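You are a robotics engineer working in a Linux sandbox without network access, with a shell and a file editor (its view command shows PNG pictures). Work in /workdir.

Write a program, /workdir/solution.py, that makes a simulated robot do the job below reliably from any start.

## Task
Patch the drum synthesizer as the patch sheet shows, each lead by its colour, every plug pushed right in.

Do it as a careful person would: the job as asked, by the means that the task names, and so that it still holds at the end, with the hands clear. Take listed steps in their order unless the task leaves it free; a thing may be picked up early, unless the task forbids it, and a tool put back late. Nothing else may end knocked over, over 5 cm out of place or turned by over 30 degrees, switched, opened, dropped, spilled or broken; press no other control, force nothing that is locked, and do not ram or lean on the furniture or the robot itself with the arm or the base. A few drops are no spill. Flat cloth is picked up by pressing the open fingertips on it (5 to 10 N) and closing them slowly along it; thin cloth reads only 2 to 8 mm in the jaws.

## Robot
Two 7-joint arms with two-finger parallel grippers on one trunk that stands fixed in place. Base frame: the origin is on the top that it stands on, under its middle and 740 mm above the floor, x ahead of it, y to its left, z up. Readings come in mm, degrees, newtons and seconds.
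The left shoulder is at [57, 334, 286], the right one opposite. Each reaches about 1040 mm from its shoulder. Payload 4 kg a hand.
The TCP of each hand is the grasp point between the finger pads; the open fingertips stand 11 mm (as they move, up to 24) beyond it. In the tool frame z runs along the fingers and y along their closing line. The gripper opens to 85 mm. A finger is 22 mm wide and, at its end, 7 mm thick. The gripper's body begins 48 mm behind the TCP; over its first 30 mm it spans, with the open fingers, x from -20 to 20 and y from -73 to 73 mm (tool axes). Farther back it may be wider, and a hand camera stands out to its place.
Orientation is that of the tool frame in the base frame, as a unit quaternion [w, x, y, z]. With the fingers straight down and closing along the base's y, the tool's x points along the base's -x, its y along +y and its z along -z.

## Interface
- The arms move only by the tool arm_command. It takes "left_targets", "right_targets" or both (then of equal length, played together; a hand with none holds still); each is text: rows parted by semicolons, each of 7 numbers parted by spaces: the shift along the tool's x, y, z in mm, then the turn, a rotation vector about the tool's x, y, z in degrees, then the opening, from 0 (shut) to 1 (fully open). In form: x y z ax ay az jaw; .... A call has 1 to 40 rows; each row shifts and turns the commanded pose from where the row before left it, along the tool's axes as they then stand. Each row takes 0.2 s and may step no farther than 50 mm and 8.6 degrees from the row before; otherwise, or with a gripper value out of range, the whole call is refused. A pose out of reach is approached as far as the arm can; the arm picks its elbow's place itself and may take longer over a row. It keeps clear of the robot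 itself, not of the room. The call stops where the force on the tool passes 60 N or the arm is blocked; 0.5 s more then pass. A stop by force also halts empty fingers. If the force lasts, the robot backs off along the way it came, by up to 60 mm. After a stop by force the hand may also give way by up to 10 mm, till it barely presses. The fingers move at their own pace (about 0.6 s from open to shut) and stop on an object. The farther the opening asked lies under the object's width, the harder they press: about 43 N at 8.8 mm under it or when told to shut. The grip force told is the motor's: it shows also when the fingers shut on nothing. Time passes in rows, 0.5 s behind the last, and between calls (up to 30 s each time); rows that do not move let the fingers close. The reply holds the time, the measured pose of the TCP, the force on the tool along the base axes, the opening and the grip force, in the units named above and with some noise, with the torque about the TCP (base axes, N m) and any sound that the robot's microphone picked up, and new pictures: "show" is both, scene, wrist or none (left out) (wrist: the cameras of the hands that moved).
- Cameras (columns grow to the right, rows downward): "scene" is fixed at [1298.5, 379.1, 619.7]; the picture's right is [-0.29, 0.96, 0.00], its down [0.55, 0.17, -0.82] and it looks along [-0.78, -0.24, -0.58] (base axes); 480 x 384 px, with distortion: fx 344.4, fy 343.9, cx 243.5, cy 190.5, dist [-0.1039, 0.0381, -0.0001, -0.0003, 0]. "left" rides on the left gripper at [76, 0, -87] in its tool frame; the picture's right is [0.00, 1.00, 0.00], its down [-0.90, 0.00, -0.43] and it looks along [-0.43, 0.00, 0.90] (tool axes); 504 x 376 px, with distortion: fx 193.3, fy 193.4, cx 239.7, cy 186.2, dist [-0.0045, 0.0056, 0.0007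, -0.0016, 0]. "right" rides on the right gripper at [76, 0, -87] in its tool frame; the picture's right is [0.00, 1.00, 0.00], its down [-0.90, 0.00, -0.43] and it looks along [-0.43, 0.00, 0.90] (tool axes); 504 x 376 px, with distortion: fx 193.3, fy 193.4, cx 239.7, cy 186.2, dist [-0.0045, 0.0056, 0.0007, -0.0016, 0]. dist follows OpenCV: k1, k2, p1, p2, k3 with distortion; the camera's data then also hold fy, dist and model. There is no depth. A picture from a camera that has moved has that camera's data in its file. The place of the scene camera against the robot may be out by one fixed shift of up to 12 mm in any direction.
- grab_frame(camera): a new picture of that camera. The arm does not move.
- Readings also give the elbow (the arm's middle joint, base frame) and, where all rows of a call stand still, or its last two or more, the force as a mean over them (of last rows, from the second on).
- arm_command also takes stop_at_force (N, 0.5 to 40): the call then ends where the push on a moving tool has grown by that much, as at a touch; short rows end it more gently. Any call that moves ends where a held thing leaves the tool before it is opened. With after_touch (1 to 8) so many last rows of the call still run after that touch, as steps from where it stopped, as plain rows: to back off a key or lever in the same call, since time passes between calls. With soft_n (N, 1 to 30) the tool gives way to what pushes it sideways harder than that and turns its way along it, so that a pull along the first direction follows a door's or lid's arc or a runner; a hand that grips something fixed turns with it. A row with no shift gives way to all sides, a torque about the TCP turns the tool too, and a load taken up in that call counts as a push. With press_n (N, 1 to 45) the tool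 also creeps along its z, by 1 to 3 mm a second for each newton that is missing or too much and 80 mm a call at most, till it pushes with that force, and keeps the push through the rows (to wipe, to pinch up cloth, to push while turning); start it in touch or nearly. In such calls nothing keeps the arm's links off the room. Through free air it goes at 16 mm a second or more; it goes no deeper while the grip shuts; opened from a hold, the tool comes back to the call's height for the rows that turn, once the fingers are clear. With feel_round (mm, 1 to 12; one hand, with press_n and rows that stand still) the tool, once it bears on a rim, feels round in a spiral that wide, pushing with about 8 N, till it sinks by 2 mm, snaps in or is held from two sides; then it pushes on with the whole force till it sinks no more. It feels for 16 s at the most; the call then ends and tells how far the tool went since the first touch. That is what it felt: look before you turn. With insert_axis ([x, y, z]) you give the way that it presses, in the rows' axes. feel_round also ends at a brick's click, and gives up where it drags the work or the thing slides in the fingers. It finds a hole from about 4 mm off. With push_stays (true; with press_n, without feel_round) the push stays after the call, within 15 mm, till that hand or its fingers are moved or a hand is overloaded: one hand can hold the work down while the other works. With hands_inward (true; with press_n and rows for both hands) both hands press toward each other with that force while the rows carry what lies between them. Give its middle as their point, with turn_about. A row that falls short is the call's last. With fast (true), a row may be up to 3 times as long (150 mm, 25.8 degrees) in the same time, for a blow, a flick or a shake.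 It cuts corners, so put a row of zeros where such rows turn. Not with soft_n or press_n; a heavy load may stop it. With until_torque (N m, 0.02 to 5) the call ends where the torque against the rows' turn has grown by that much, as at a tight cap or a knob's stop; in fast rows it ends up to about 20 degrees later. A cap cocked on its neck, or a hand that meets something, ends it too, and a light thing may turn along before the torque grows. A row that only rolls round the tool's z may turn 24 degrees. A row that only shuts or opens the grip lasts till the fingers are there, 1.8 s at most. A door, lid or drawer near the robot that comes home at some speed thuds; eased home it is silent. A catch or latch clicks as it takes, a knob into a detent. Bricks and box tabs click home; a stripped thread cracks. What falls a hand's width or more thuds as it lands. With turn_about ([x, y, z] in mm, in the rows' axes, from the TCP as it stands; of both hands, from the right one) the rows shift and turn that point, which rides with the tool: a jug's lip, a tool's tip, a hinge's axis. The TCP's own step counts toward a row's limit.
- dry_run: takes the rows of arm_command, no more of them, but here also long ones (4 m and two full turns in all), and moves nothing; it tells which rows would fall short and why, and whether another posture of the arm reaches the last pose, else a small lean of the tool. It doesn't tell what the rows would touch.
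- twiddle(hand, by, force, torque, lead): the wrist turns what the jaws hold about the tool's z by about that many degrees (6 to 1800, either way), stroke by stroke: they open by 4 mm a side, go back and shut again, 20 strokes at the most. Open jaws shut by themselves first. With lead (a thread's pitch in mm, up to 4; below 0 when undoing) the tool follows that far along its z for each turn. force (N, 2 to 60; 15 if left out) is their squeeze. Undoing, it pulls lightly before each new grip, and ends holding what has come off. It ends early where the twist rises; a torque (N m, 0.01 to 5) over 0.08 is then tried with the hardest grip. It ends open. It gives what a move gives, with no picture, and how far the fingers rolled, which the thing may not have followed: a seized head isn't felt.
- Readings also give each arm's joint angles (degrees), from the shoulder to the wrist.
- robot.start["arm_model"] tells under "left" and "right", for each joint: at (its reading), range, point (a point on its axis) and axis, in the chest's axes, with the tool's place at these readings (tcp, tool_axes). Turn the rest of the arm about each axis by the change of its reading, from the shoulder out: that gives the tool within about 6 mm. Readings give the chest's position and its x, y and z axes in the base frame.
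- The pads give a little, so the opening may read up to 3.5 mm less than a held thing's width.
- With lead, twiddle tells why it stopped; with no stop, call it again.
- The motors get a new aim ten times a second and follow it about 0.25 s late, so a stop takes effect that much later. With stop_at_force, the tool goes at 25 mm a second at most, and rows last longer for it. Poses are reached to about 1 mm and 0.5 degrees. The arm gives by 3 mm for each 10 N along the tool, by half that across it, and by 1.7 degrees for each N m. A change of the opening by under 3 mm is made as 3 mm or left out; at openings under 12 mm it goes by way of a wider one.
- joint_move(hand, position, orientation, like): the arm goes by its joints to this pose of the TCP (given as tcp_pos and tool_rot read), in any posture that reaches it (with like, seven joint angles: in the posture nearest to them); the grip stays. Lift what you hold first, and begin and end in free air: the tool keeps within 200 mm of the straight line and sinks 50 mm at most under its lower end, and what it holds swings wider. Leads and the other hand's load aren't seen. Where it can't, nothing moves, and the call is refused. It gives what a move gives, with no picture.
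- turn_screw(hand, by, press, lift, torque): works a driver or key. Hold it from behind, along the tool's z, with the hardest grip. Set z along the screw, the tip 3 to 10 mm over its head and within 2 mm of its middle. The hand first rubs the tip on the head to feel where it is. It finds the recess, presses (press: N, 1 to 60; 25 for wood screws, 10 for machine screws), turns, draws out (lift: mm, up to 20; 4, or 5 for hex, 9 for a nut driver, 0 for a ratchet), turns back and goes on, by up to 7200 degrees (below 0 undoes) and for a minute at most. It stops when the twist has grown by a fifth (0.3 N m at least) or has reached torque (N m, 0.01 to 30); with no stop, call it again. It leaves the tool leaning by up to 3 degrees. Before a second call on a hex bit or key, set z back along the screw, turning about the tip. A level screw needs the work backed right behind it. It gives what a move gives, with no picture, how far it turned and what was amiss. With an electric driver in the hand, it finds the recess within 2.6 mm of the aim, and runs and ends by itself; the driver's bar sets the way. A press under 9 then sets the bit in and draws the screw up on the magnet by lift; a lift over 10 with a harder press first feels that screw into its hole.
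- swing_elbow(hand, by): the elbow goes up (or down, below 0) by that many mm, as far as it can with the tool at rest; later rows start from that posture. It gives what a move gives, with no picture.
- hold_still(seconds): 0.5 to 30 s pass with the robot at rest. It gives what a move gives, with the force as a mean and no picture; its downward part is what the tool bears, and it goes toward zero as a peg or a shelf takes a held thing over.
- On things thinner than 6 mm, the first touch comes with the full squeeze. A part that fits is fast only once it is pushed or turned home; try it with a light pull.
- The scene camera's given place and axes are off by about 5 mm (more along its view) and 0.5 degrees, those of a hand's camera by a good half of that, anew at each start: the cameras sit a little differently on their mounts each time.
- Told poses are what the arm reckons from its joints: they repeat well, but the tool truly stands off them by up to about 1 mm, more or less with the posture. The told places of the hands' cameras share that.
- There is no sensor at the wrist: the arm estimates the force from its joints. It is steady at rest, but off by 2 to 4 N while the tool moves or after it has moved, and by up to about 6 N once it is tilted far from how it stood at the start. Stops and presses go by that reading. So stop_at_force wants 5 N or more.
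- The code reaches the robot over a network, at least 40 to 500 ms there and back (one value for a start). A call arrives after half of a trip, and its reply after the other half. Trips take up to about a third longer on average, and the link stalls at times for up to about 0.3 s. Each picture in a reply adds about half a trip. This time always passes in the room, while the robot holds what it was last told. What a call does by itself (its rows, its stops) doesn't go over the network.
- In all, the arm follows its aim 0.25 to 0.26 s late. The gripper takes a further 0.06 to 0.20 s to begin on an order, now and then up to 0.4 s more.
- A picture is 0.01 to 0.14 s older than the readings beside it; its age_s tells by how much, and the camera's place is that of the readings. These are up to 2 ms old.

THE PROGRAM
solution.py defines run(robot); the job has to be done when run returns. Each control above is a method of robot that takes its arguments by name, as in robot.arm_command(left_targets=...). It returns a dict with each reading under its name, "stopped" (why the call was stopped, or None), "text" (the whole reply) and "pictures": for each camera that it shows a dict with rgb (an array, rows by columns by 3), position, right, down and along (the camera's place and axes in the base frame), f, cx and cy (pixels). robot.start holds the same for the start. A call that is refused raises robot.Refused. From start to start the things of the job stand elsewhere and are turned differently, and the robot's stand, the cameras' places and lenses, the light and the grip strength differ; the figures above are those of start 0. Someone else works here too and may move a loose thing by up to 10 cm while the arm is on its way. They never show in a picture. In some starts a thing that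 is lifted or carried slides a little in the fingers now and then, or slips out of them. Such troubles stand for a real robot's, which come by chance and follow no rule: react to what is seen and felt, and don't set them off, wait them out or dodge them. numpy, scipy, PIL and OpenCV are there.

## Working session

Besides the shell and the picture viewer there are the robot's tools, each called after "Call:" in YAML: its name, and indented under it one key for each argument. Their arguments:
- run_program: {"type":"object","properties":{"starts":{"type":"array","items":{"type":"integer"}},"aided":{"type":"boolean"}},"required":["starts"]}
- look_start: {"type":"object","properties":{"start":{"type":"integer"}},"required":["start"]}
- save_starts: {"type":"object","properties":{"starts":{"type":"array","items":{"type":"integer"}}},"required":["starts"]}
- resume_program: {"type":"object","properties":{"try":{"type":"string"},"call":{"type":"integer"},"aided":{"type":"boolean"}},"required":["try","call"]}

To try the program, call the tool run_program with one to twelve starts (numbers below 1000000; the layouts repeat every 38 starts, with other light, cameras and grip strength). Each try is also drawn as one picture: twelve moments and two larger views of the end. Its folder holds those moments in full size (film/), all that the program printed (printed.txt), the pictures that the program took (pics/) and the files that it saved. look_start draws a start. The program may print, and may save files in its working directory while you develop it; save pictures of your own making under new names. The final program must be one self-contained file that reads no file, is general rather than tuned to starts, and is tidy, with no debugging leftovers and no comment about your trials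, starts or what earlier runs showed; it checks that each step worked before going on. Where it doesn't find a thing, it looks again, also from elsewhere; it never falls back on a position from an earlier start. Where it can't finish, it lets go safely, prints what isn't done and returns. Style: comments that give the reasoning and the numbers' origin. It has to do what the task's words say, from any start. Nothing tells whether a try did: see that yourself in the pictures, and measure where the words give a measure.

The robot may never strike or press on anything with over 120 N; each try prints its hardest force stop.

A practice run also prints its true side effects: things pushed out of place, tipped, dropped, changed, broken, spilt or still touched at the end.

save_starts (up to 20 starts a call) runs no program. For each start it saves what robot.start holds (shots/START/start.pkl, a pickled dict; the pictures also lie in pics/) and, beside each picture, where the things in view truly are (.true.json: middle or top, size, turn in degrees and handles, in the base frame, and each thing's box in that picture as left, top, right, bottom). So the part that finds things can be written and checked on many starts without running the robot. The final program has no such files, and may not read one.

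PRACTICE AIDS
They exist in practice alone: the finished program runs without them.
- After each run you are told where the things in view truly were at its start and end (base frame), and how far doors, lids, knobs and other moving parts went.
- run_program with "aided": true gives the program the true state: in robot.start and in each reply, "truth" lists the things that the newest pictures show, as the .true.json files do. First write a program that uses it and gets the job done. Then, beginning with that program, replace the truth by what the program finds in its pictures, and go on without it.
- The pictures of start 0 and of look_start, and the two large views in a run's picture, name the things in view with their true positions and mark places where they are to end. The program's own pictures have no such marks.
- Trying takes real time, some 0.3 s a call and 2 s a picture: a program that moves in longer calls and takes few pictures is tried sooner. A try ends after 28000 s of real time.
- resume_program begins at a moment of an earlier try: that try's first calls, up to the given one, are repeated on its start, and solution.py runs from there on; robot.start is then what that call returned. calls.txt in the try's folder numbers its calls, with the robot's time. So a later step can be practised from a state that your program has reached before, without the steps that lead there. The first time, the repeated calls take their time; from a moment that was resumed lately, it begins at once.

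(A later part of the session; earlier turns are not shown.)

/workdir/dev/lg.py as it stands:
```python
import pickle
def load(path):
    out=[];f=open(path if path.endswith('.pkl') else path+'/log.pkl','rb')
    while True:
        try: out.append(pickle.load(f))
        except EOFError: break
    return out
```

```bash
cd /workdir && sed -n 1,420p src/60_job.py
```

```text
# ---------------------------------------------------------------------------
# The job
# ---------------------------------------------------------------------------

HIGH_Z = 400.0                      # a move by the joints, which may sink by 50, stays clear here
CLEAR_Z = 325.0                     # here the fingertips pass over a loop that stands upright
CARRY_Z = 190.0                     # lower, so that the lead's other plug is dragged less
HOVER = 80.0                        # a pin this far over the panel shows above most cords
LOOK_OPENING = 50.0
PRESS_OPENING = 10.5                # the fingers pass the relief and bear on the barrel's shoulder
ENTRY_PUSH = 12.0                   # N; more would turn the plug in the fingers where it misses
HOME_PUSH, HARDEST_PUSH = 45.0, 55.0    # N; the most that press_n gives, and just under the arm's own stop
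GIVE = np.array([0.15, 0.15, 0.3])  # mm per N of a hand that points down, as the interface tells
DETENT = 16.0                       # the depth at which the jack's spring meets the pin
PROUD = 2.0                         # a cord under the barrel leaves it 4 mm proud


class Job:
    """The arm nearer to the synthesizer does the work; the other one stands aside."""

    def __init__(self, robot):
        self.robot = robot
        readings = dict(robot.start)
        self.hand, self.idle = (Arm(robot, name, readings) for name in ('left', 'right'))
        self.room = None
        self.patch = {}             # colour: its two jacks
        self.whereabouts = {}       # colour: where to look first for its loose plugs
        self.tried = []             # where a plug was reached for, and by which of its parts
        self.setbacks = Counter()   # colour: the steps that seated no plug
        self.entry_yaws = {}        # jack: the turn of the hand that entered its plug
        self.home = {}              # jack: how proud its plug felt, once it was right in
        self.holding = None         # the colour and the grasp of the plug in the fingers

    @property
    def panel(self):
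        return self.room.panel

    @property
    def front(self):
        return self.panel.yaw - 90

    def open_jacks(self, colour):
        return [jack for jack in self.patch[colour] if jack not in self.room.seated]

    # ----- getting about -----

    def move(self, *poses, step=48.0):
        """Follows a path: by feel where a pull on a cord would drag the synthesizer."""
        hand = self.hand
        path = trace([hand.pose, *map(hand.unwound, poses)], step, 8.0)
        tethered = self.holding and self.room.anchors(self.holding[0])
        risky = [bool(tethered) or self.room.among_loops(pose) for pose in [hand.pose, *path]]
        for by_feel, legs in itertools.groupby(zip(path, risky, risky[1:]), lambda leg: leg[1] or leg[2]):
            stretch = [leg[0] for leg in legs]
            if not by_feel:
                hand.go(*stretch)
            elif not hand.feel(*stretch):
                raise Snag('something holds the hand back')

    def ease(self, pose):
        """By how much the arm stays short of straight, and clear of the sheet."""
        return min(self.hand.spare_reach(pose), self.room.arm_gap(*self.hand.joints(pose)))

    def route(self, goal, height, via=()):
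        """A clear way up, across and down that the arm can follow, or None."""
        hand = self.hand
        stops = [hand.pose, *map(hand.unwound, [*via, goal])]
        for z in height + np.arange(4) * 60:
            path = [hand.drawn_in(stop.at_height(z)) if stop.p[2] < z else stop for stop in stops] + stops[-1:]
            if self.room.clear(trace([hand.pose, *path], 30, 10)[1:], hand.opening, nudge=RADIUS):
                return path if hand.reaches(*path) else None
        return None

    def come_down(self, path):
        """Follows a route with the elbow raised for its last leg, to pass over the sheet."""
        self.move(*path[:-1])
        for pose in trace(path[-2:], 90):
            self.hand.lift_elbow()
            self.move(pose)

    def empty_route(self, goal):
        """An empty hand goes over the loops rather than through them."""
        middle = trace([self.hand.pose, self.hand.unwound(goal)])
        crossing = any(self.room.among_loops(pose.at_height(max(pose.p[2], CARRY_Z))) for pose in middle[2:-2])
        return crossing and self.route(goal, CLEAR_Z) or self.route(goal, CARRY_Z - 40)

    def way_up(self):
        """A path to above the loops. Where a joint is at its end, the hand has to turn as it
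        rises; over a far jack it has to lean toward the robot and draw back."""
        hand, here = self.hand, self.hand.pose
        out = heading(hand.outward(here.p))
        leaning = np.clip(here.pitch + 25 * np.sign(out @ heading(here.yaw)), -40, 60)
        for swing, back, pitch in itertools.product((0, 30, -30), (0, 30, 60, 100, 150), (here.pitch, leaning)):
            top = Pose(here.at_height(max(CLEAR_Z, here.p[2] + 30)).p - out * back, here.yaw + swing, pitch)
            low = Pose(here.p + UP * 30, here.yaw + swing / 3, here.pitch + (pitch - here.pitch) / 3)
            if hand.spare_reach(top) > -10 and self.room.clear([top], hand.opening) and hand.reaches(low, top):
                return low, top
        return here.moved(UP * 30), hand.drawn_in(here.at_height(max(CLEAR_Z, here.p[2] + 30)))

    def withdraw(self):
        """Rises out of the cords. One that has caught is given slack and shaken off."""
        hand = self.hand
        for swing, tilt in ((40, -20), (-80, 35), (90, -35), (-120, 20), (70, 0)):
            try:
                return self.move(*self.way_up())
            except Snag:
                if not hand.stopped_by_force:
                    raise Trouble('the arm cannot rise in this posture') from None
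                here = hand.pose
                slack = here.moved(0.3 * (self.panel.middle - here.p)).at_height(max(here.p[2] - 50, PANEL_Z + 75))
                note('  hooked', here.p, hand.force)
                hand.feel(slack, slack._replace(yaw=here.yaw + swing, pitch=np.clip(here.pitch + tilt, -35, 35)))
        self.move(*self.way_up())

    def look_from(self, *stands):
        """A picture from the first place, yaw and pitch of the camera that can be reached, or None."""
        if self.hand.contorted:
            self.recover()
        self.hand.opening = FULL_OPENING
        for stand in stands:
            pose = Pose.placing(CAMERA, *stand)
            if self.ease(pose) > 0 and (path := self.empty_route(pose)):
                self.come_down(path)
                return self.hand.picture()
        return None

    # ----- the survey -----

    def scene(self):
        view = View('scene', self.robot.grab_frame(camera='scene')['pictures']['scene'])
        view.hide(self.hand.parts() + self.idle.parts())
        return view

    def find_panel(self, view):
        """Finds the synthesizer roughly, and brings one arm over it and the other out of the way."""
        _, panel = search_panel(view, (500, 0), 600, range(0, 360, 4), 4)
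        if panel is None:
            raise Trouble('the synthesizer is not in view')
        self.room = Room(panel)
        self.hand, self.idle = sorted((self.hand, self.idle),
                                      key=lambda arm: np.linalg.norm(arm.shoulder - panel.middle))
        aside = self.idle.shoulder + (420, 220 * np.sign(self.idle.shoulder[1]), 120)
        self.idle.call(self.idle.rows_along([self.idle.pose._replace(p=aside)]))
        if not self.hand.unfold(Pose.placing(CAMERA, panel.place(50, 60, 400), self.front - 90, 15)):
            raise Trouble('the synthesizer is out of reach')

    def calibrate(self):
        """Fixes the panel's pose and the camera's mount from views at several angles."""
        hand, side = self.hand, self.front - 90
        view = self.look_from((self.panel.place(84, 60, 290), side, 15))
        score, panel = search_panel(view or hand.picture(), self.panel.middle, 130, self.panel.yaw + np.arange(-12, 12.1), 2)
        if score < 0.4:
            raise Trouble('the synthesizer is not where it seemed to be')
        self.room = Room(panel)
        views = [view, self.look_from((panel.place(-50, 60, 230), side, -20)),
                 self.look_from((panel.place(84, 40, 270), self.front, 20))]
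        views = [view for view in views if view]
        for reach in (8, 3.5):
            sightings = [(view, jacks) for view in views if len(jacks := spot_jacks(view, panel, reach)) >= 4]
            if len(sightings) < 2:
                raise Trouble('the jacks were seen in too few pictures')
            panel, mount, miss = adjust(panel, sightings, MOUNT_ERROR)
        if miss > 0.6:
            raise Trouble('the pictures of the panel do not agree')
        self.room = Room(panel)
        hand.mount, hand.gains = hand.mount + mount, hand.gains * white_balance(views, panel)
        note('panel', score, panel.origin, panel.yaw, mount, miss)

    def read_sheet(self):
        looks = [functools.partial(self.look_from, (self.panel.place(u, 0, z), self.front, -25))
                 for u, z in ((-220, 380), (-170, 340))]
        for look in (looks[0], self.scene, looks[1], self.scene):
            view = look()
            score, sheet = search_sheet(view, self.panel) if view else (0, None)
            if score > 0.5:
                with contextlib.suppress(Trouble):
                    self.room.sheet, self.patch = sheet, read_patch(view, sheet)
                    return
        raise Trouble('the patch sheet could not be read')

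    def survey(self):
        view = View('scene', self.robot.start['pictures']['scene'])
        for attempt in range(3):
            for arm in (self.hand, self.idle):
                # Even after the 50 mm that a move by the joints may sink, this is above the sheet.
                arm.call(arm.rows_along([arm.pose.at_height(max(arm.p[2], 380 + 40 * attempt))]))
            try:
                self.find_panel(self.scene() if attempt else view)
                self.calibrate()
                return self.read_sheet()
            except Trouble:
                note('survey', _why())
                if attempt == 2:
                    raise

    def follow_panel(self, view, target=None):
        """Sets the panel right by its empty jacks, for it may have been shifted; tells whether it could.

        Three jacks fix it anywhere. Where it stands as before, two will do, or the one aimed at.
        """
        empty = [jack for jack in JACKS if jack not in self.room.seated]

        def sightings():
            near = spot_jacks(view, self.panel, 4, empty)
            yield self.panel, near, 3
            yield self.panel, spot_jacks(view, self.panel, 12, empty), 3
            yield self.panel, near, 1 if target in near else 2
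            _, found = search_panel(view, self.panel.middle, 130, self.panel.yaw + np.arange(-40, 41, 2), 3)
            yield found, found and spot_jacks(view, found, 8, empty) or {}, 3

        for guess, jacks, least in sightings():
            if len(jacks) >= least:
                panel, _, miss = adjust(guess, [(view, jacks)])
                note('  follow', len(jacks), target in jacks, self.room.board.local(panel.middle)[:2] - DRAWING_MIDDLE, panel.yaw - self.room.board.yaw, miss)
                if miss < 0.6:
                    self.room.panel = panel
                    return True
        note('  follow failed')
        return False

    # ----- finding plugs -----

    def plugs_in(self, view, colour):
        """What may be loose plugs of a colour, beside the synthesizer or on it."""
        room = self.room
        view.hide([room.sheet.corners, room.block(KNOBS)])
        view.hide([room.block(((u - 9, v - 9, PANEL_Z), (u + 9, v + 9, PANEL_Z + BARREL + RELIEF)))
                   for u, v in (JACK_PITCH * jack for jack in room.seated)])
        beside = copy.copy(view)
        beside.seen = view.seen.copy()
        beside.hide([room.block(CASE)])
        finds = search_plugs(beside, colour, room.ground)
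        return finds if finds and finds[0].sure else finds + search_plugs(view, colour, room.ground, PANEL_Z)

    def overlook(self, u, v):
        """A picture from above a place. A far place needs a hand that leans back more."""
        return self.look_from(*[(self.panel.place(u, v - pitch - 25, 280), self.front, pitch) for pitch in (20, 35, 50)])

    def look_across(self, plug):
        """A picture of a plug's side, which shows how it slopes; best from away from the case."""
        side = level_frame(plug)[1]
        sights = [sign * side * 150 - UP * height for height in (220, 270) for sign in (1, -1)]
        sights.sort(key=lambda sight: -sight[2] - np.linalg.norm((plug.middle - sight - self.panel.middle)[:2]) / 10)
        # The camera looks 25 degrees behind the fingers, which hide the picture's lower part.
        return self.look_from(*[
            (plug.middle - sight, self.front, np.degrees(np.arctan2(sight @ self.panel.front, -sight[2])) + 15)
            for sight in sights])

    def take_stock(self):
        """Notes where the leads lie, from a picture on each side of the synthesizer."""
        for place in ((330, 0), (-200, 110)):
            if view := self.overlook(*place):
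                view.hide([self.room.block(CASE)])
                for colour in self.patch:
                    known = self.room.lying.setdefault(colour, [])
                    if len(known) < 2:
                        known += [find.plug for find in self.plugs_in(view, colour) if find.sure][:2 - len(known)]
        self.whereabouts = {colour: np.mean([plug.middle for plug in plugs], 0)
                            for colour, plugs in self.room.lying.items() if plugs}
        note('stock', {c: [self.panel.local(p.middle)[:2].round().tolist() for p in P] for c, P in self.room.lying.items()})

    def confirm(self, colour, finds):
        """Measures finds with a second picture; gives the plugs that are sure, or that both pictures bear out."""
        views = [view for view in (finds[0].view, self.look_across(finds[0].plug)) if view]
        fits = [locate_plug(views, colour, find.plug, self.room.ground) for find in finds]
        note('  seen', colour, [(round(float(f.score), 1), self.panel.local(p.middle).round(), round(wrap(yaw_of(p.axis) - self.front)), round(np.degrees(np.arcsin(-p.axis[2]))), e.sum(1)) for f, (p, e) in zip(finds, fits)])
        return [plug for find, (plug, evidence) in zip(finds, fits) if find.sure or convincing(evidence.mean(0), 1.2)]

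    def find(self, colour):
        """Looks for the loose plugs of a lead, first where they last were. What is doubtful has to wait."""
        self.room.lying[colour] = []
        middle = self.panel.local(self.whereabouts.get(colour, self.panel.middle))[:2]
        places = [(-170, 110), (330, 20), (84, 70), (-170, -30), (330, -130), (300, 150), (84, 190), (-330, 110)]
        places.sort(key=lambda place: np.linalg.norm(place - middle))
        # A seated lead has drawn its other plug nearer.
        places.insert(0, np.clip(middle, (-150 if self.room.anchors(colour) else -230, -130), (340, 150)))
        doubtful = []
        for place in places:
            view = self.overlook(*place)
            finds = self.plugs_in(view, colour) if view else []
            if sure := [find for find in finds if find.sure]:
                return self.confirm(colour, sure[:len(self.open_jacks(colour))])
            doubtful += finds
        for find in sorted(doubtful, key=lambda find: 0.5 * self.tries_at(find.plug.middle) - find.score)[:6]:
            if plugs := self.confirm(colour, [find]):
                return plugs
        raise Trouble(f'no loose {colour} plug is in sight')

    # ----- taking and laying down -----

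    def fitting(self, grasps, plug, least_bite, nudge=0.0):
        """The grasps in which the hand can come straight down onto a plug.
        With leave to nudge other plugs, the arm may use up some of its margins too."""
        room = self.room
        for grasp in grasps:
            grasp = grasp.deepest(plug, room.ground)
            pose = grasp.pose(plug)
            hover = pose.moved(UP * 60)
            if (grasp.bite >= least_bite and min(self.ease(pose), self.ease(hover)) > -1.5 * nudge
                    and room.clear(trace([hover, pose], 10)[::-1], grasp.opening, plug, nudge)
                    and room.clear([hover], LOOK_OPENING, plug)):
                yield grasp

    def yaws_for(self, held, jack, source):
        """The turns of the hand in which it can enter a plug, best first.

        The hand has to lean toward the robot to reach, but its last joint ends
        short of straight toward it. With a lead's second plug it stays on the side
        that this comes from, or it would be wound into the cord. With the first it
        takes the left, to which it turns least from the way that leads are laid out:
        the longer turn would draw the cord, and the other plug, behind the case.
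        """
        place = self.panel.jack(jack)
        side = source - place if self.room.anchors(self.colour_of(jack)) else -self.panel.right
        outward, ranked = self.hand.outward(place), []
        for sign, swing in itertools.product((-1, 1), range(80, 160, 15)):
            pose = upright(held, place - UP * (DETENT + 5), outward + sign * swing)
            if self.room.clear([pose], RELEASE_OPENING, nudge=RADIUS):
                turning = abs(sign * swing - wrap(yaw_of(side) - outward))
                ranked.append((abs(swing - 120) + 0.4 * turning - 3 * self.room.cord_clearance(pose), pose.yaw))
        return [yaw for _, yaw in sorted(ranked)]

    def direct_grasps(self, plug, jack, nudge):
        """The grasps from which a plug can go into its jack, best first."""
        grasps = [Grasp(lean, skew) for lean in (63, 58, 53, 48, 44) for skew in (0, 10, -10, 20, -20, 28, -28)]
        grasps.sort(key=lambda grasp: abs(grasp.skew) - 1.5 * grasp.lean)
        return (grasp for grasp in self.fitting(grasps, plug, 5.5, nudge)
                if self.yaws_for(grasp.held(), jack, plug.middle))

    def staging_grasps(self, plug, handle, nudge):
        """The grasps that will do to lay a plug elsewhere."""
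        grasps = [Grasp(lean, skew, flipped, handle) for lean in (0, 20, 40)[:3 if handle == 'barrel' else 2]
                  for flipped in (False, True) for skew in (0, 15, -15, 28, -28)]
        grasps.sort(key=lambda grasp: abs(grasp.skew) + abs(grasp.lean - 20) / 4)
        return self.fitting(grasps, plug, 2.5, nudge)

    def tries_at(self, place, way=None):
        return sum(np.linalg.norm(place - where) < 20 for where, how in self.tried if way in (None, how))

    def plan(self, plugs, jack):
        """Chooses a plug, whether it goes straight to the jack, a grasp, and the way there.

        A plug that lies badly is laid elsewhere first, by whichever part of it
        is free. What has been tried at one place comes last there.
        """
        ways = [('direct', 0), ('direct', 2.5)] + [(handle, nudge) for nudge in (0, 3, 7) for handle in HANDLES]
        choices = sorted(itertools.product(ways, plugs), key=lambda choice: self.tries_at(choice[1].middle, choice[0][0]))
        self.hand.opening = LOOK_OPENING
        for (way, nudge), plug in choices:
            grasps = self.direct_grasps(plug, jack, nudge) if way == 'direct' else self.staging_grasps(plug, way, nudge)
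            grasps = deque(itertools.islice(grasps, 10))
            grasps.rotate(-3 * self.tries_at(plug.middle, way))
            for grasp in grasps:
                pose = grasp.pose(plug)
                path = self.empty_route(pose.moved(UP * 60))
                # A few degrees are kept in hand for what the last look may change.
                if path and self.hand.reaches(*path, *[pose._replace(yaw=pose.yaw + swing) for swing in (-6, 6)]):
                    self.tried.append((plug.middle, way))
                    note('  plan', way, nudge, grasp)
                    return plug, way == 'direct', grasp, path
        raise Trouble('no plug can be taken')

    def take(self, colour, plug, grasp, path):
        """Goes over a plug, looks again in case it was moved, and takes it up; gives the bite."""
        hand, room = self.hand, self.room
        self.come_down(path)
        seen, evidence = fit_plug([hand.picture()], colour, plug, level_frame(plug), (3, 3, 0.1, 5, 0.1))
        note('take', colour, self.panel.local(seen.middle), seen.axis * 100, seen.middle - plug.middle, evidence.sum(1))
        if not convincing(evidence[0], 0.8):
            raise Trouble('the plug is no longer where it was')
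        room.lying[colour] = [seen if other is plug else other for other in room.lying[colour]]
        grasp = grasp.deepest(seen, room.ground)
        pose = grasp.pose(seen)
        if room.gap(pose.to_base(hand_points(round(grasp.opening))), seen, 2 * RADIUS) < -3:
            raise Trouble('there is no room for the hand')
        hand.opening = grasp.opening
        self.move(pose.moved(UP * 45), pose.moved(UP * 24), step=20)
        hand.feel(pose, step=5)
        grasp = grasp._replace(bite=grasp.bite - (hand.p - pose.p)[2])
        if grasp.bite < 1:
            raise Trouble('the hand did not get down')
        hand.set_fingers(0)
        note('  grip', hand.width, hand.reading('finger_force'), grasp.bite, hand.p - pose.p, hand.force)
        self.holding = colour, grasp
        room.lying[colour] = []
        self.check_grip()
        self.move(hand.pose.moved(UP * 70), step=25)
        self.check_grip()
        return grasp.bite

    def gripping(self):
        """Beside a thin part the fingers may have caught the barrel's end, which will do."""
        return HANDLES[self.holding[1].handle][1] - 2.5 < self.hand.width < 2 * RADIUS + 2.5

    def check_grip(self):
        if not self.gripping():
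            self.whereabouts[self.holding[0]] = self.hand.p
            self.let_go()
            raise Trouble('the plug is not in the fingers')

    def let_go(self):
        self.hand.set_fingers(max(self.hand.width + 6, RELEASE_OPENING))
        self.holding = None

    def slacken(self, path):
        """Goes back a little along a path on which the held lead has caught."""
        self.check_grip()
        self.hand.feel(self.hand.pose.moved(unit((path[0].p - self.hand.p) * (1, 1, 0) + UP) * 30))

    def free_spots(self, colour):
        """Places to lay a plug of a lead, best near the hand and where it came from, and not yet tried."""
        room, anchors, spots = self.room, self.room.anchors(colour), []
        for u, v in itertools.product((-150, -175, -200, -230, -260, 310, 340, 375), range(-60, 160, 30)):
            place = self.panel.place(u, v)
            # A seated lead draws its plug back and turns it, unless it points away already.
            axis = unit((place - anchors[0]) * (1, 1, 0)) if anchors else self.panel.front
            spot = Plug(np.r_[place[:2], room.ground(place) + RADIUS], axis)
            if (all(np.linalg.norm(spot.tail - anchor) < CORD - 70 for anchor in anchors)
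```

```bash
cd /workdir && sed -n 420,820p src/60_job.py
```

```text
            if (all(np.linalg.norm(spot.tail - anchor) < CORD - 70 for anchor in anchors)
                    and room.gap(np.linspace(spot.tip, spot.tail, 8)) > 20):
                spots.append(spot)
        near = np.array([self.hand.p, self.whereabouts[colour]])
        return sorted(spots, key=lambda spot: np.linalg.norm((spot.middle - near)[:, :2], axis=1).mean()
                      + 150 * self.tries_at(spot.middle))

    def lay_down(self):
        """Lays the held plug where it can be taken the right way, even if it slides back a little."""
        (colour, grasp), hand = self.holding, self.hand
        spots, snagged = self.free_spots(colour), []
        for (spare, lean), spot in itertools.product(((25, 53), (10, 48), (0, 44), (0, 0)), spots):
            if len(snagged) == 3 or any(np.linalg.norm(spot.middle - place) < 80 for place in snagged):
                continue
            recoiled = spot._replace(middle=spot.middle - spare * spot.axis)
            level = next(self.fitting([grasp._replace(skew=0)], spot, 0), None)
            if not (level and any(self.fitting([Grasp(lean)], recoiled, 0))):
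                continue
            pose = level.pose(spot)
            crossing = self.room.ground(np.linspace(hand.p, pose.p, 20)).max() == PANEL_Z
            height = max(hand.p[2], (CARRY_Z if crossing else 90) + 60 * len(snagged))
            # A plug that has turned in the fingers may stand out below them by most of its length.
            if path := self.route(pose.moved(UP * 55), height):
                note('  lay', self.panel.local(spot.middle), wrap(yaw_of(spot.axis) - self.front), spare)
                try:
                    self.come_down(path)
                except Snag:
                    snagged.append(spot.middle)
                    self.slacken(path)
                    continue
                hand.feel(pose, step=5)
                self.let_go()
                self.whereabouts[colour] = spot.middle
                return self.move(hand.pose.moved(UP * 60), step=20)
        # Where no place will do, it is lowered on the spot, so that it does not fall.
        way = trace([hand.pose, hand.pose.at_height(0)], 5)
        if way := list(itertools.takewhile(lambda pose: self.room.clear([pose], RELEASE_OPENING), way)):
            hand.feel(way[-1], step=5)
        self.whereabouts[colour] = hand.p
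        self.let_go()
        raise Trouble('there is no free place to lay the plug')

    # ----- plugging in -----

    def carry(self, jack, held, yaws):
        """Brings the held plug upright over its jack; gives the turn of the hand."""
        hand, place = self.hand, self.panel.jack(jack)
        anchors, snags = self.room.anchors(self.holding[0]), 0
        for yaw in yaws:
            goal = hand.unwound(upright(held, place + UP * HOVER, yaw))
            # Passing the lead's seated plug on the wrong side would wind the cord round the hand.
            ways = [[]]
            for anchor, sign in itertools.product(anchors, (1, -1)):
                aside = anchor + unit(np.cross(UP, goal.p - hand.p)) * sign * 70
                ways.append([Pose(aside, *np.mean([hand.pose[1:], goal[1:]], 0))])
            ways.sort(key=lambda via: sum(winding([hand.pose, *via, goal], anchor) > 200 for anchor in anchors))
            for height in (CARRY_Z, CARRY_Z + 60, CARRY_Z + 120):
                path = self.route(goal, height, ways[0])
                if snags > 4 or not (path and hand.reaches(*path, upright(held, place - UP * 40, yaw))):
                    break
                note('  carry', jack, yaw - hand.outward(place), height, len(ways[0]), [round(winding([hand.pose, *path], a)) for a in anchors])
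                try:
                    self.move(*path, step=30)
                    return yaw
                except Snag:
                    snags += 1
                    self.slacken(path)
        raise Trouble('there is no way to the jack')

    def aim(self, jack, held, yaw):
        """Sees the jack and the held plug from two heights; gives the plug in the tool frame,
        and whether the panel was found.

        Both are seen by the same camera, so that its errors cancel.
        """
        hand, (colour, grasp) = self.hand, self.holding
        views, found = [], False
        for height in (HOVER, HOVER / 2):
            if views:
                self.move(upright(held, self.panel.jack(jack) + UP * height, yaw), step=15)
            self.check_grip()
            view = hand.picture()
            found |= self.follow_panel(view, jack)
            views.append(view.in_tool(hand.p, hand.R))
            held = fit_held(views, colour, grasp.held())
            note('  held', colour, held.middle - grasp.held().middle, held.tip - grasp.held().tip, upright(held, UP, 0).pitch - grasp.lean + 90)
            entered = upright(held, self.panel.jack(jack) - UP * DETENT, yaw)
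            if self.room.gap(entered.to_base(hand_points(2 * RADIUS)), nudge=2 * RADIUS) < -2 or not hand.reaches(entered):
                raise Trouble('the plug has turned too far in the fingers')
        return held, found

    def sweep(self, pose):
        """Pushes cords off a jack with the pin, from a pose that has its tip just over the panel there.

        The pin first crosses the jack away from the camera, so that a cord which springs
        back lies on the side toward which the first combing goes. Then it circles the jack.
        """
        start = pose.moved(heading(pose.yaw) * RADIUS)
        circle = [pose.moved(heading(pose.yaw + angle) * 15) for angle in range(180, 541, 30)]
        self.move(start.moved(UP * 12), step=15)
        self.hand.feel(start, *circle, step=8, patience=1)
        self.hand.feel(pose, step=5)

    def enter(self, jack, held, yaw, shift):
        """Feels the pin into the jack; gives how deep it went, or None if it missed."""
        hand, place = self.hand, self.panel.jack(jack)
        pose = upright(held, place + UP * 2.5 + heading(yaw) * shift, yaw)
        self.sweep(pose)
        self.check_grip()
        for push in (ENTRY_PUSH, 1.5 * ENTRY_PUSH):
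            why = hand.call([STILL] * 2, press_n=push, feel_round=4, insert_axis=(-UP @ hand.R).tolist())
            depth, sank = (place - held.in_base(hand.p, hand.R).tip)[2], 'sank' in (why or '')
            note('  entry', jack, pose.pitch, held.in_base(hand.p, hand.R).tip - place, turn_between(pose.R, hand.R), hand.force, hand.width, hand.heard, (why or '')[30:70])
            # A pin in the jack stops at the spring or snaps past it. Where the plug folds up in
            # the fingers instead, the hand sinks farther, and in silence.
            deepest = PIN + 4 if 'snap' in hand.heard else DETENT + 8 if sank else 0
            if not self.gripping() or DETENT - 3 < depth < deepest:
                return min(depth, PIN)
            if not (sank and 6 < depth < DETENT):
                break
        if not hand.feel(pose.moved(UP * HOVER), step=8):
            return DETENT
        if depth > DETENT + 8:
            raise Trouble('the plug has folded up in the fingers')
        return None

    def insert(self, jack):
        colour, grasp = self.holding
        held, source = grasp.held(), self.hand.p
        yaws = self.yaws_for(held, jack, source)
        # The camera is least sure of the pin's place along its own line of sight.
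        for attempt, shift in enumerate((0, 0, 0, 2.5, -2.5)):
            yaw = self.carry(jack, held, yaws)
            with contextlib.suppress(Snag):
                held, found = self.aim(jack, held, yaw)
                # Where cords hide the jacks from two sides, the panel is taken to stand as before.
                if (found or attempt) and (depth := self.enter(jack, held, yaw, shift)) is not None:
                    self.let_go()
                    self.room.seated[jack], self.entry_yaws[jack] = colour, yaw
                    return self.push_home(jack, yaw, PIN - depth)
            yaws = sorted(self.yaws_for(held, jack, source), key=lambda other: abs(other - yaw) < 20)
        raise Trouble('the pin does not find the jack')

    # ----- pushing home -----

    def astride(self, jack, yaw, top, travel=0.0):
        """The poses with a fingertip on each side of a jack, as a function of their height over
        the panel and their shift along yaw. The hand leans only as much as the arm needs to
        reach up to the top and along the travel."""
        def over(pitch, height, shift=0.0):
            # Leaning fingertips meet a plug's shoulder 4.6 mm from its middle.
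            height += 4.6 * abs(np.tan(np.radians(pitch)))
            place = self.panel.jack(jack) + UP * height + heading(yaw) * shift
            return Pose.placing((0, 0, fingertip(PRESS_OPENING)), place, yaw, pitch)

        def merit(pitch):
            return min(-12, *[self.ease(over(pitch, top, shift)) for shift in (-travel, travel)]), -abs(pitch)

        return functools.partial(over, max(range(-20, 21, 2), key=merit))

    def height(self, over):
        """How high the fingertips are over the panel; over gives the poses astride a jack."""
        return self.hand.p[2] - over(0).p[2]

    def bear(self, force):
        """Changes the downward push to this force, and eases any that acts sideways."""
        hand = self.hand
        shift = (hand.force - UP * force) * GIVE
        hand.call([np.r_[shift @ hand.R / 3, 0, 0, 0]] * 3 + [STILL] * 2)

    def touch(self, over, proud, wait=0):
        """Sets the fingertips on the shoulder of a plug that is about so proud, after
        leaving it alone for some seconds; gives how proud it is."""
        hand = self.hand
        for spare in (5, 10, 16):
            hand.set_fingers(RELEASE_OPENING)
            hand.feel(over(BARREL + max(proud, 0) + spare))
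            hand.wait(wait if spare == 5 else 0)
            hand.set_fingers(PRESS_OPENING)
            # Fingers that stay wider apart have met the barrel or a cord.
            if hand.width < PRESS_OPENING + 2:
                hand.feel(over(BARREL - 7), step=2.5, patience=0)
                break
        note('  touch', self.height(over) - BARREL, spare, wait, hand.width, hand.force)
        return self.height(over) - BARREL

    def press(self, over):
        """Presses on the shoulder that the fingertips rest on; tells whether they did rest on one."""
        hand = self.hand
        if hand.width >= PRESS_OPENING + 2:
            return False
        # Shut on the relief, the fingertips cannot be wedged off the narrow shoulder.
        hand.set_fingers(0)
        if hand.width < 2 * RELIEF_RADIUS - 3:
            note('  no relief', hand.width)
            return False
        hand.call([STILL] * 7, press_n=HOME_PUSH, insert_axis=(-UP @ hand.R).tolist())
        note('  press', self.height(over) - BARREL, hand.width, (hand.p - over(0).p)[:2], hand.force, hand.heard)
        for _ in range(3):
            if self.height(over) > BARREL + 2.5 * PROUD:
                self.bear(HARDEST_PUSH)
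                note('  boost', self.height(over) - BARREL, hand.width, hand.force, hand.heard, hand.readings['stopped'])
        self.bear(3)
        return True

    def comb(self, over, sign):
        """Sweeps the fingers along the panel past a plug, to push out a cord that lies under it."""
        hand, landings = self.hand, []
        hand.feel(over(BARREL + 10))
        # Fingers that come down on a cord would pass over the next one, so they try elsewhere.
        for start in (20, 13, 32, 42):
            hand.feel(over(self.height(over), -sign * start))
            hand.feel(over(-3, -sign * start), step=5)
            landings.append((max(self.height(over), 0), start))
            if landings[-1][0] < 2:
                break
            hand.feel(over(landings[-1][0] + 8, -sign * start))
        level, start = min(landings)
        if level < 12:
            # On the panel the fingertips are eased off; a cord that they stand on they drag along.
            level += 1.5 if level < 2 else 0
            hand.feel(over(self.height(over), -sign * start), over(level, -sign * start), step=5)
            hand.feel(over(min(level, 4), sign * 14), step=3)
        note('  comb', sign, level, start, hand.force, landings)
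        hand.feel(over(self.height(over)), over(BARREL + 10))

    def push_home(self, jack, yaw, proud):
        """Presses an entered plug right in, combing in one direction after another if it stays proud.

        A cord that the hand or the pin has pushed aside leans on the pin, and the barrel
        takes it down. So such a cord mostly lies ahead of the hand, and seldom behind it.
        """
        hand, misses = self.hand, 0
        inward = np.sign(wrap(hand.outward(self.panel.jack(jack)) - yaw))
        # Plugs that are right in feel alike to 0.5 mm, though all may be a millimetre off.
        usual = np.median(list(self.home.values()) or 0.5)
        rounds = (0, 0), (0, -1), (90, -1), (90, 1), (0, 1), (45, -1), (45, 1), (135, 1), (135, -1)
        for count, (swing, sign) in enumerate(rounds):
            tolerance, travel = min(0.9 + 0.15 * count, 1.8), 42 * abs(sign)
            over = self.astride(jack, yaw + inward * swing, BARREL + 12, travel)
            if not hand.reaches(over(BARREL + 12), over(0, -travel), over(0, travel)):
                continue
            if sign and not misses and proud < 3 * PROUD:
                self.comb(over, sign)
            proud = self.touch(over, proud)
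            # A cord under the barrel is pressed flat, but lifts it again: mostly within seconds.
            if proud > -5 and self.press(over):
                proud = self.touch(over, self.height(over) - BARREL, wait=12)
                if 0.4 < proud - usual < tolerance:
                    proud = self.touch(over, proud, wait=60)
            hand.set_fingers(RELEASE_OPENING)
            misses, proud = (misses + 1, 0) if proud <= -5 else (0, min(proud, PIN - DETENT))
            if not misses and proud - usual < tolerance:
                self.home[jack] = proud
            if jack in self.home or misses == 2:
                break
        hand.feel(self.astride(jack, yaw, BARREL + 15)(BARREL + 15))
        self.withdraw()
        # Either the plug has come out, or the synthesizer has shifted.
        if misses:
            self.inspect(jack)

    def unseat(self, jack):
        self.whereabouts[self.room.seated.pop(jack)] = self.panel.middle
        self.home.pop(jack, None)

    def push_again(self, jack):
        """Returns to a plug from above, turned as when it was entered if that can be."""
        self.hand.opening = RELEASE_OPENING
        for yaw in self.entry_yaws[jack] + np.array([0, 180, 45, -45, 90, -90]):
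            if path := self.empty_route(self.astride(jack, yaw, BARREL + 70)(BARREL + 70)):
                self.come_down(path)
                return self.push_home(jack, yaw, 2 * PROUD)
        raise Trouble('there is no way to the plug')

    def inspect(self, missed=None):
        """Sees from several sides how high the plugs stand, for a cord may since have lifted one,
        and whether there is one in the jack where the fingers missed it."""
        room, views, rises = self.room, [], np.arange(-1, 9.1, 0.5)
        self.hand.wait(60)
        for bearing in self.panel.yaw + np.array([210, 170, 70, 30]):
            # From here the plugs are seen about 45 degrees from above, and the hand is beside the loops.
            place = self.panel.middle + heading(bearing) * 190 + UP * 185
            with contextlib.suppress(Trouble):
                if view := self.look_from(*[(place, bearing + 180 + swing, 48) for swing in (0, -30, 30, -45, 45)]):
                    views.append(view)
        if not any(map(self.follow_panel, views)):
            raise Trouble('the jacks are hidden')
        sightings = [(view, jacks) for view in views if (jacks := spot_jacks(view, self.panel, 4))]
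        room.panel = adjust(self.panel, sightings)[0]
        for jack, colour in list(room.seated.items()):
            plugs = Plug(room.standing(jack).middle + np.outer(rises, UP), np.tile(-UP, (len(rises), 1)))
            score = sum(Outlines(view, plug_layers(view, colour), plugs).standing() for view in views)
            note('  inspect', jack, len(views), rises[score.argmax()], score[rises >= PROUD + 1].max() - score[rises < PROUD].max(), score.max(), sum(jack in jacks for _, jacks in sightings))
            # A plug in its jack scores over 0.4 a view.
            if sum(jack in jacks for _, jacks in sightings) >= 2 or (jack == missed and score.max() < 0.3 * len(views)):
                self.unseat(jack)
            # Cords that cross a plug can make it seem proud by up to 0.06 of the score.
            elif score[rises >= PROUD + 1].max() > score[rises < PROUD].max() + 0.1:
                self.home.pop(jack, None)

    # ----- the whole -----

    def colour_of(self, jack):
        return next(colour for colour, jacks in self.patch.items() if jack in jacks)

    def plug_one(self, colour):
        """Brings one plug of a lead a step nearer to its jack."""
        # The nearer plug goes first, to the nearer jack, so that the other is dragged least.
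        plugs = sorted(self.find(colour), key=lambda plug: np.linalg.norm(plug.middle - self.panel.middle))
        self.room.lying[colour], self.whereabouts[colour] = plugs, plugs[-1].middle
        jack = min(self.open_jacks(colour), key=lambda jack: np.linalg.norm(self.panel.jack(jack) - plugs[0].middle))
        plug, direct, grasp, path = self.plan(plugs, jack)
        if self.take(colour, plug, grasp, path) > 4 and direct:
            self.insert(jack)
        else:
            self.lay_down()

    def recover(self):
        """Leaves the hand empty, clear of everything, and the arm in an easy posture."""
        hand = self.hand
        if self.holding:
            try:
                self.check_grip()
                self.lay_down()
            except (Trouble, self.robot.Refused):
                note('  recover', _why())
                self.let_go()
        # A move by the joints strays from the straight way, so it begins as high as can be, and never in a cord.
        with contextlib.suppress(Trouble, self.robot.Refused):
            self.withdraw()
            if hand.reaches(hand.pose.at_height(HIGH_Z)):
                self.move(hand.pose.at_height(HIGH_Z))
        if not hand.stopped_by_force:
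            note('  unfold from', hand.p, hand.reading('joint angles'))
            hand.unfold(Pose(self.panel.place(50, 60, HIGH_Z), self.front, 15))
            note('  unfolded', hand.p, hand.reading('joint angles'))

    def attempt(self, step, *arguments):
        """Tells whether a step got through; if not, the hand is made ready for the next."""
        try:
            if self.hand.contorted:
                self.recover()
            step(*arguments)
            return True
        except (Trouble, self.robot.Refused):
            note('TROUBLE', *arguments, _why())
            self.recover()
            return False

    def next_colour(self):
        """A lead that is begun is finished first. Those on the board come before those on the table."""
        def order(colour):
            u = self.panel.local(self.whereabouts.get(colour, self.panel.place(1000, 0)))[0]
            return self.setbacks[colour] // 5, len(self.open_jacks(colour)), u > 0, abs(u)

        todo = [colour for colour in self.patch if self.open_jacks(colour) and self.setbacks[colour] < 10]
        return min(todo, key=order, default=None)

    def prepare(self):
        self.survey()
        self.take_stock()

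    def work(self):
        for _ in range(5):
            while colour := self.next_colour():
                before = len(self.room.seated)
                self.attempt(self.plug_one, colour)
                if len(self.room.seated) > before:
                    self.tried.clear()
                else:
                    self.setbacks[colour] += 1
            seen = self.attempt(self.inspect)
            doubtful = [jack for jack in self.room.seated if jack not in self.home]
            if seen and not doubtful and not self.next_colour():
                break
            for jack in doubtful:
                self.attempt(self.push_again, jack)
        self.recover()

    def shortfalls(self):
        return [f'the {colour} plug in module {jack[0] + 1}, jack {jack[1] + 1} is '
                + ('not right in' if jack in self.room.seated else 'missing')
                for colour, jacks in self.patch.items() for jack in jacks if jack not in self.home]


def run(robot):
    job = Job(robot)
    try:
        job.prepare()
    except (Trouble, robot.Refused) as trouble:
        print(f'Nothing is patched: {trouble}.')
        return
    job.work()
    shortfalls = job.shortfalls()
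    print(f'Not done: {"; ".join(shortfalls)}.' if shortfalls else 'Every lead is patched.')
```

```bash
cd /workdir && ls dev runs | head -100 && cat dev/rec.py dev/off.py dev/mkstate.py dev/lim.py dev/sub.py dev/n.sh dev/pics.py && ./b.sh dev/rec.py && time python dev/mock.py 2>&1 | tail -5
```

```text
dev:
base0.py
calls.py
down.py
down2.py
e1.py
e2.py
e3.py
e4.py
e5.py
elbow.py
f2.py
feas.py
geo.py
h2.py
h3.py
h4.py
h5.py
handpic.py
held.py
hp.py
i3.py
ins.py
lay.py
layouts.pkl
lg.py
lim.py
mkaim.py
mkfind.py
mkheld.py
mkins.py
mkseat.py
mkstate.py
mock.py
n.sh
near.py
off.py
old_arm.py
pics.py
pp.py
rec.py
s1.py
s2.py
seat.py
second.py
show.py
sub.py
t_held.py
t_lie.py
t_plug.py
t_track.py
tk.py
traps.py
why.py
x1.py

runs:
018_start0
018_start10
018_start19
018_start25
018_start31
018_start4
019_start0
020_start0
021_start19
021_start25
021_start4
022_start0
022_start1
022_start10
022_start14
022_start19
022_start25
022_start28
022_start31
022_start4
022_start7
023_start4
024_start1
024_start10
024_start2
024_start28
024_start3
024_start31
024_start5
024_start6
024_start7
024_start8
025_start47
025_start49
025_start50
025_start51
025_start53
025_start54
025_start55
025_start56
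025_start57
025_start58
025_start59


import pickle as _pk, time as _tm, traceback as _tb, base64 as _b64, zlib as _zl
_R=[None]
def note(*a):
    def f(x):
        if isinstance(x,(float,np.floating)): return '%.2f'%x
        return str(x).replace('array','').replace('\n',' ').replace('np.float64','')
    r=_R[0];print('#%d %.0fs'%(r.n,r.t) if r else '',*[f(x) for x in a],flush=True)
def _why():
    import sys;return sys.exc_info()[1]
class _Rec:
    def __init__(s,robot):
        s._r=robot;s.start=robot.start;s.Refused=robot.Refused;s._f=open('log.pkl','wb');s._put('start',{},robot.start);s.n=0;s.t=0;_R[0]=s
    def _put(s,n,k,r): _pk.dump((n,k,r),s._f);s._f.flush()
    def __getattr__(s,n):
        f=getattr(s._r,n)
        def g(**k):
            s.n+=1
            try: r=f(**k)
            except s.Refused as e: s._put(n,k,{'refused':str(e)});raise
            s.t=r.get('time',s.t);s._put(n,k,r);return r
        return g
def _pan(p): return (p.origin.tolist(),float(p.yaw))
def _dump(j):
    r=j.room
    return dict(panel=_pan(r.panel),board=_pan(r.board),sheet=(r.sheet.origin.tolist(),float(r.sheet.yaw),float(r.sheet.lean)),seated=dict(r.seated),
      lying={c:[(p.middle.tolist(),p.axis.tolist()) for p in P] for c,P in r.lying.items()},tried=[(a.tolist(),b) for a,b in j.tried],
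      patch=j.patch,where={c:p.tolist() for c,p in j.whereabouts.items()},setbacks=dict(j.setbacks),yaws={k:float(v) for k,v in j.entry_yaws.items()},home={k:float(v) for k,v in j.home.items()},
      arms=[(a.name,a.mount.tolist(),a.gains.tolist(),float(a.opening)) for a in (j.hand,j.idle)])
def _load(j,d):
    r=j.room=Room(Panel(*d['panel']));r.board=Panel(*d['board']);r.sheet=Sheet(*d['sheet']);r.seated=d['seated']
    r.lying={c:[Plug(np.array(a),np.array(b)) for a,b in P] for c,P in d['lying'].items()};j.tried=[(np.array(a),b) for a,b in d.get('tried',[])]
    j.patch=d['patch'];j.entry_yaws=d.get('yaws',{k:-140.0 for k in d['seated']});j.whereabouts={c:np.array(p) for c,p in d['where'].items()};j.setbacks.update(d.get('setbacks',{}));j.home=d['home'] if isinstance(d['home'],dict) else {k:-1.0 for k in d['home']}
    for a,(n,m,g,o) in zip((j.hand,j.idle),d['arms']): a.mount=np.array(m);a.gains=np.array(g,np.float32);a.opening=o
_STATE=None
_plug_one=Job.plug_one
def _po(j,colour):
    open('states.txt','a').write('%d %s %r\n'%(_R[0].n,colour,_dump(j)));note('=== step',colour)
    return _plug_one(j,colour)
Job.plug_one=_po
_inspect=Job.inspect
def _in(j,*a):
    open('states.txt','a').write('%d %s %r\n'%(_R[0].n,'inspect',_dump(j)));note('=== inspect')
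    return _inspect(j,*a)
Job.inspect=_in
_prep=Job.prepare
Job.prepare=lambda j:_load(j,_STATE) if _STATE else _prep(j)
_run=run
def run(robot):
    np.set_printoptions(precision=1,suppress=True,linewidth=250)
    import sys,io
    out=sys.stdout;sys.stdout=open('notes.txt','w')
    t=_tm.time();c=_tm.process_time()
    try: _run(_Rec(robot))
    except Exception: print(_tb.format_exc())
    finally:
        sys.stdout.close();sys.stdout=out;lines=open('notes.txt').read().splitlines()
        print(sum('TROUBLE' in l for l in lines),'troubles;',' / '.join(l for l in lines if not l.startswith('#'))[-400:],'; real %.0f cpu %.0f'%(_tm.time()-t,_tm.process_time()-c))
"""offline helpers"""
import sys,glob,pickle,json,numpy as np
sys.path.insert(0,'/workdir/dev')
from lg import load
src=''.join(open(f).read() for f in sorted(glob.glob('/workdir/src/*.py')))
open('/tmp/lib_sol.py','w').write(src)
exec(compile(src,'/tmp/lib_sol.py','exec'))
def note(*a): pass
np.set_printoptions(precision=1,suppress=True,linewidth=200)
class Fake:
    class Refused(Exception): pass
    def __init__(s,start): s.start=start
def shot(n): return pickle.load(open(f'/workdir/shots/{n}/start.pkl','rb'))
def states(run): return [(int(l.split(' ',2)[0]),l.split(' ',2)[1],eval(l.split(' ',2)[2])) for l in open(f'/workdir/runs/{run}/states.txt')]
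def views_of(run):
    """start, {call: view}, room; calibrated as the run was"""
    L=load('/workdir/runs/'+run);rd=dict(L[0][2]);arms={n:Arm(Fake(L[0][2]),n,rd) for n in ('left','right')};out={}
    d=states(run)[0][2];cal={n:(np.array(g,np.float32),np.array(m)) for n,m,g,o in d['arms']}
    for i,(n,k,r) in enumerate(L):
        if n=='dry_run' or 'refused' in r: continue
        rd.update(r)
        if n=='grab_frame':
            c=k['camera'];v=View(c,r['pictures'][c],*cal.get(c,()));v.call=i;v.truth=r.get('truth');v.rd=dict(rd)
            if c in arms: v.hide(arms[c].parts())
            out[i]=v
    room=Room(Panel(*d['panel']));room.sheet=Sheet(*d['sheet'])
    return L[0][2],out,room
def notes(run): return open(f'/workdir/runs/{run}/notes.txt').read().splitlines()
import sys
# mkstate.py run call -> /tmp/state.py with the state saved at that call
for l in open(f'/workdir/runs/{sys.argv[1]}/states.txt'):
    if l.split(' ',1)[0]==sys.argv[2]: open('/tmp/state.py','w').write('_STATE='+l.split(' ',2)[2]);print('ok',l.split(' ',2)[1]);break
else: print('no such state')
_nc=Job.next_colour
Job.next_colour=lambda j:_nc(j) if len(j.room.seated)<2 and sum(j.setbacks.values())<2 else None
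def sub(f,a,b):
    f='/workdir/src/'+f;s=open(f).read();assert s.count(a)==1,(f,a,s.count(a));open(f,'w').write(s.replace(a,b))
def swap(f,first,nxt,b):
    """replaces from the text first up to the text nxt"""
    f='/workdir/src/'+f;s=open(f).read();assert s.count(first)==1,(first,s.count(first));i=s.index(first);j=s.index(nxt,i+1);open(f,'w').write(s[:i]+b+s[j:])
#!/bin/bash
# n.sh run first last [exclude-regex]
awk -v a=$2 -v b=$3 '{n=substr($1,2)+0} n>=a&&n<=b' runs/$1/notes.txt | grep -v -E "${4:-elbow}" | sed -e 's/, dtype=float32//g' -e 's/stopped in row . (left hand): //' -e 's/; the commanded pose is now the measured one//' -e 's/(left hand): //' -e 's/the force on the tool changed by as much/F/' -e 's/it sank and bears again, or is held from two sides/sank/' -e 's/  */ /g' | cut -c1-${5:-200}
import sys;sys.path.insert(0,'/workdir/dev')
from lg import load
import cv2,numpy as np
# pics.py run first last [cols scale] : montage of pictures by call number; or run list a,b,c
run=sys.argv[1];L=load('/workdir/runs/'+run)
if ',' in sys.argv[2]: idx=[int(x) for x in sys.argv[2].split(',') if x];rest=sys.argv[3:]
else: idx=range(int(sys.argv[2]),min(len(L),int(sys.argv[3])+1));rest=sys.argv[4:]
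cols,sc=(int(rest[0]),float(rest[1])) if rest else (4,0.95);ims=[]
for i in idx:
    n,k,r=L[i]
    for name,p in r.get('pictures',{}).items():
        c=np.zeros((384,504,3),np.uint8);im=p['rgb'][:,:,::-1];c[:im.shape[0],:im.shape[1]]=im
        c=cv2.resize(c,None,fx=sc,fy=sc,interpolation=cv2.INTER_CUBIC);cv2.putText(c,f'{i} {name}',(5,18),0,0.55,(0,255,255),2);ims.append(c)
while len(ims)%cols: ims.append(ims[0]*0)
cv2.imwrite('/workdir/v/a.png',np.vstack([np.hstack(ims[i:i+cols]) for i in range(0,len(ims),cols)]))
  press -0.49945651917067835 14.0 [ 0. -0.] [0. 0. 0.] 
  touch -0.49945651917067835 5 12 10.54 [0. 0. 0.]
  unfold from [635.3 130.3 400. ] [20.  0.  0.  0.  0.  0.  0.]
  unfolded [570.  105.7 400. ] [20.  0.  0.  0.  0.  0.  0.]
12 1404.2136145810603 []
real	0m23.028s
user	0m22.186s
sys	0m0.927s
```

```bash
cd /workdir && python dev/pics.py 025_start49 931,934,939,942 2 1.8 && dev/n.sh 025_start49 900 960
```

```text
#904 2062s === step yellow
#915 2083s seen yellow [(5.5, ([-209., 79., 20.]), -63, 3, ([2.5, 2.6]))]
#918 2083s plan direct 0 Grasp(lean=63, skew=0, flipped=False, handle='barrel', bite=(8.518553402755776))
#922 2098s take yellow [-211.1 80. 19.9] [-27.2 -96. -5.9] [-1.2 -2.2 -0.2] [2.7]
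#925 2105s grip 13.70 33.6 7.73 [0.5 0. 0.8] [ 3.9 -2.3 1.5]
#928 2108s carry (3, 0) -125.00 190.00 0 [153]
#931 2129s follow failed
#931 2129s held yellow [-1. -0.3 -1.6] [ 0.1 -0.6 -2.2] -1.66
#934 2133s follow failed
#934 2133s held yellow [-1.3 -0.2 -2.2] [-0.6 -0.3 -2.6] -1.07
#937 2133s carry (3, 0) -155.00 190.00 0 [120]
#939 2139s follow failed
#939 2139s held yellow [-1.3 -0.6 -1.9] [-1.1 -0.8 -2.1] -0.32
#942 2143s follow failed
#942 2143s held yellow [-1.4 -0.6 -2.1] [ 1.6 -0.9 -3.7] -4.45
#945 2143s carry (3, 0) -125.00 190.00 0 [153]
#947 2149s follow failed
#947 2149s held yellow [-1.1 -0.1 -1.8] [ 0. -0.1 -2.4] -1.73
#950 2152s follow failed
#950 2152s held yellow [-1.1 -0.2 -1.8] [-0. -0.3 -2.4] -1.62
#953 2152s carry (3, 0) -155.00 190.00 0 [120]
#955 2158s follow failed
#955 2158s held yellow [-1.2 -0.7 -1.8] [-0.5 -0.8 -2.1] -0.99
#958 2162s follow failed
#958 2162s held yellow [-1.1 -0.6 -1.8] [ 0.1 -0.6 -2.4] -1.65
#959 2162s TROUBLE yellow the pin does not find the jack
#960 2162s lay [-230. 60. 18.] -87.20 25
```

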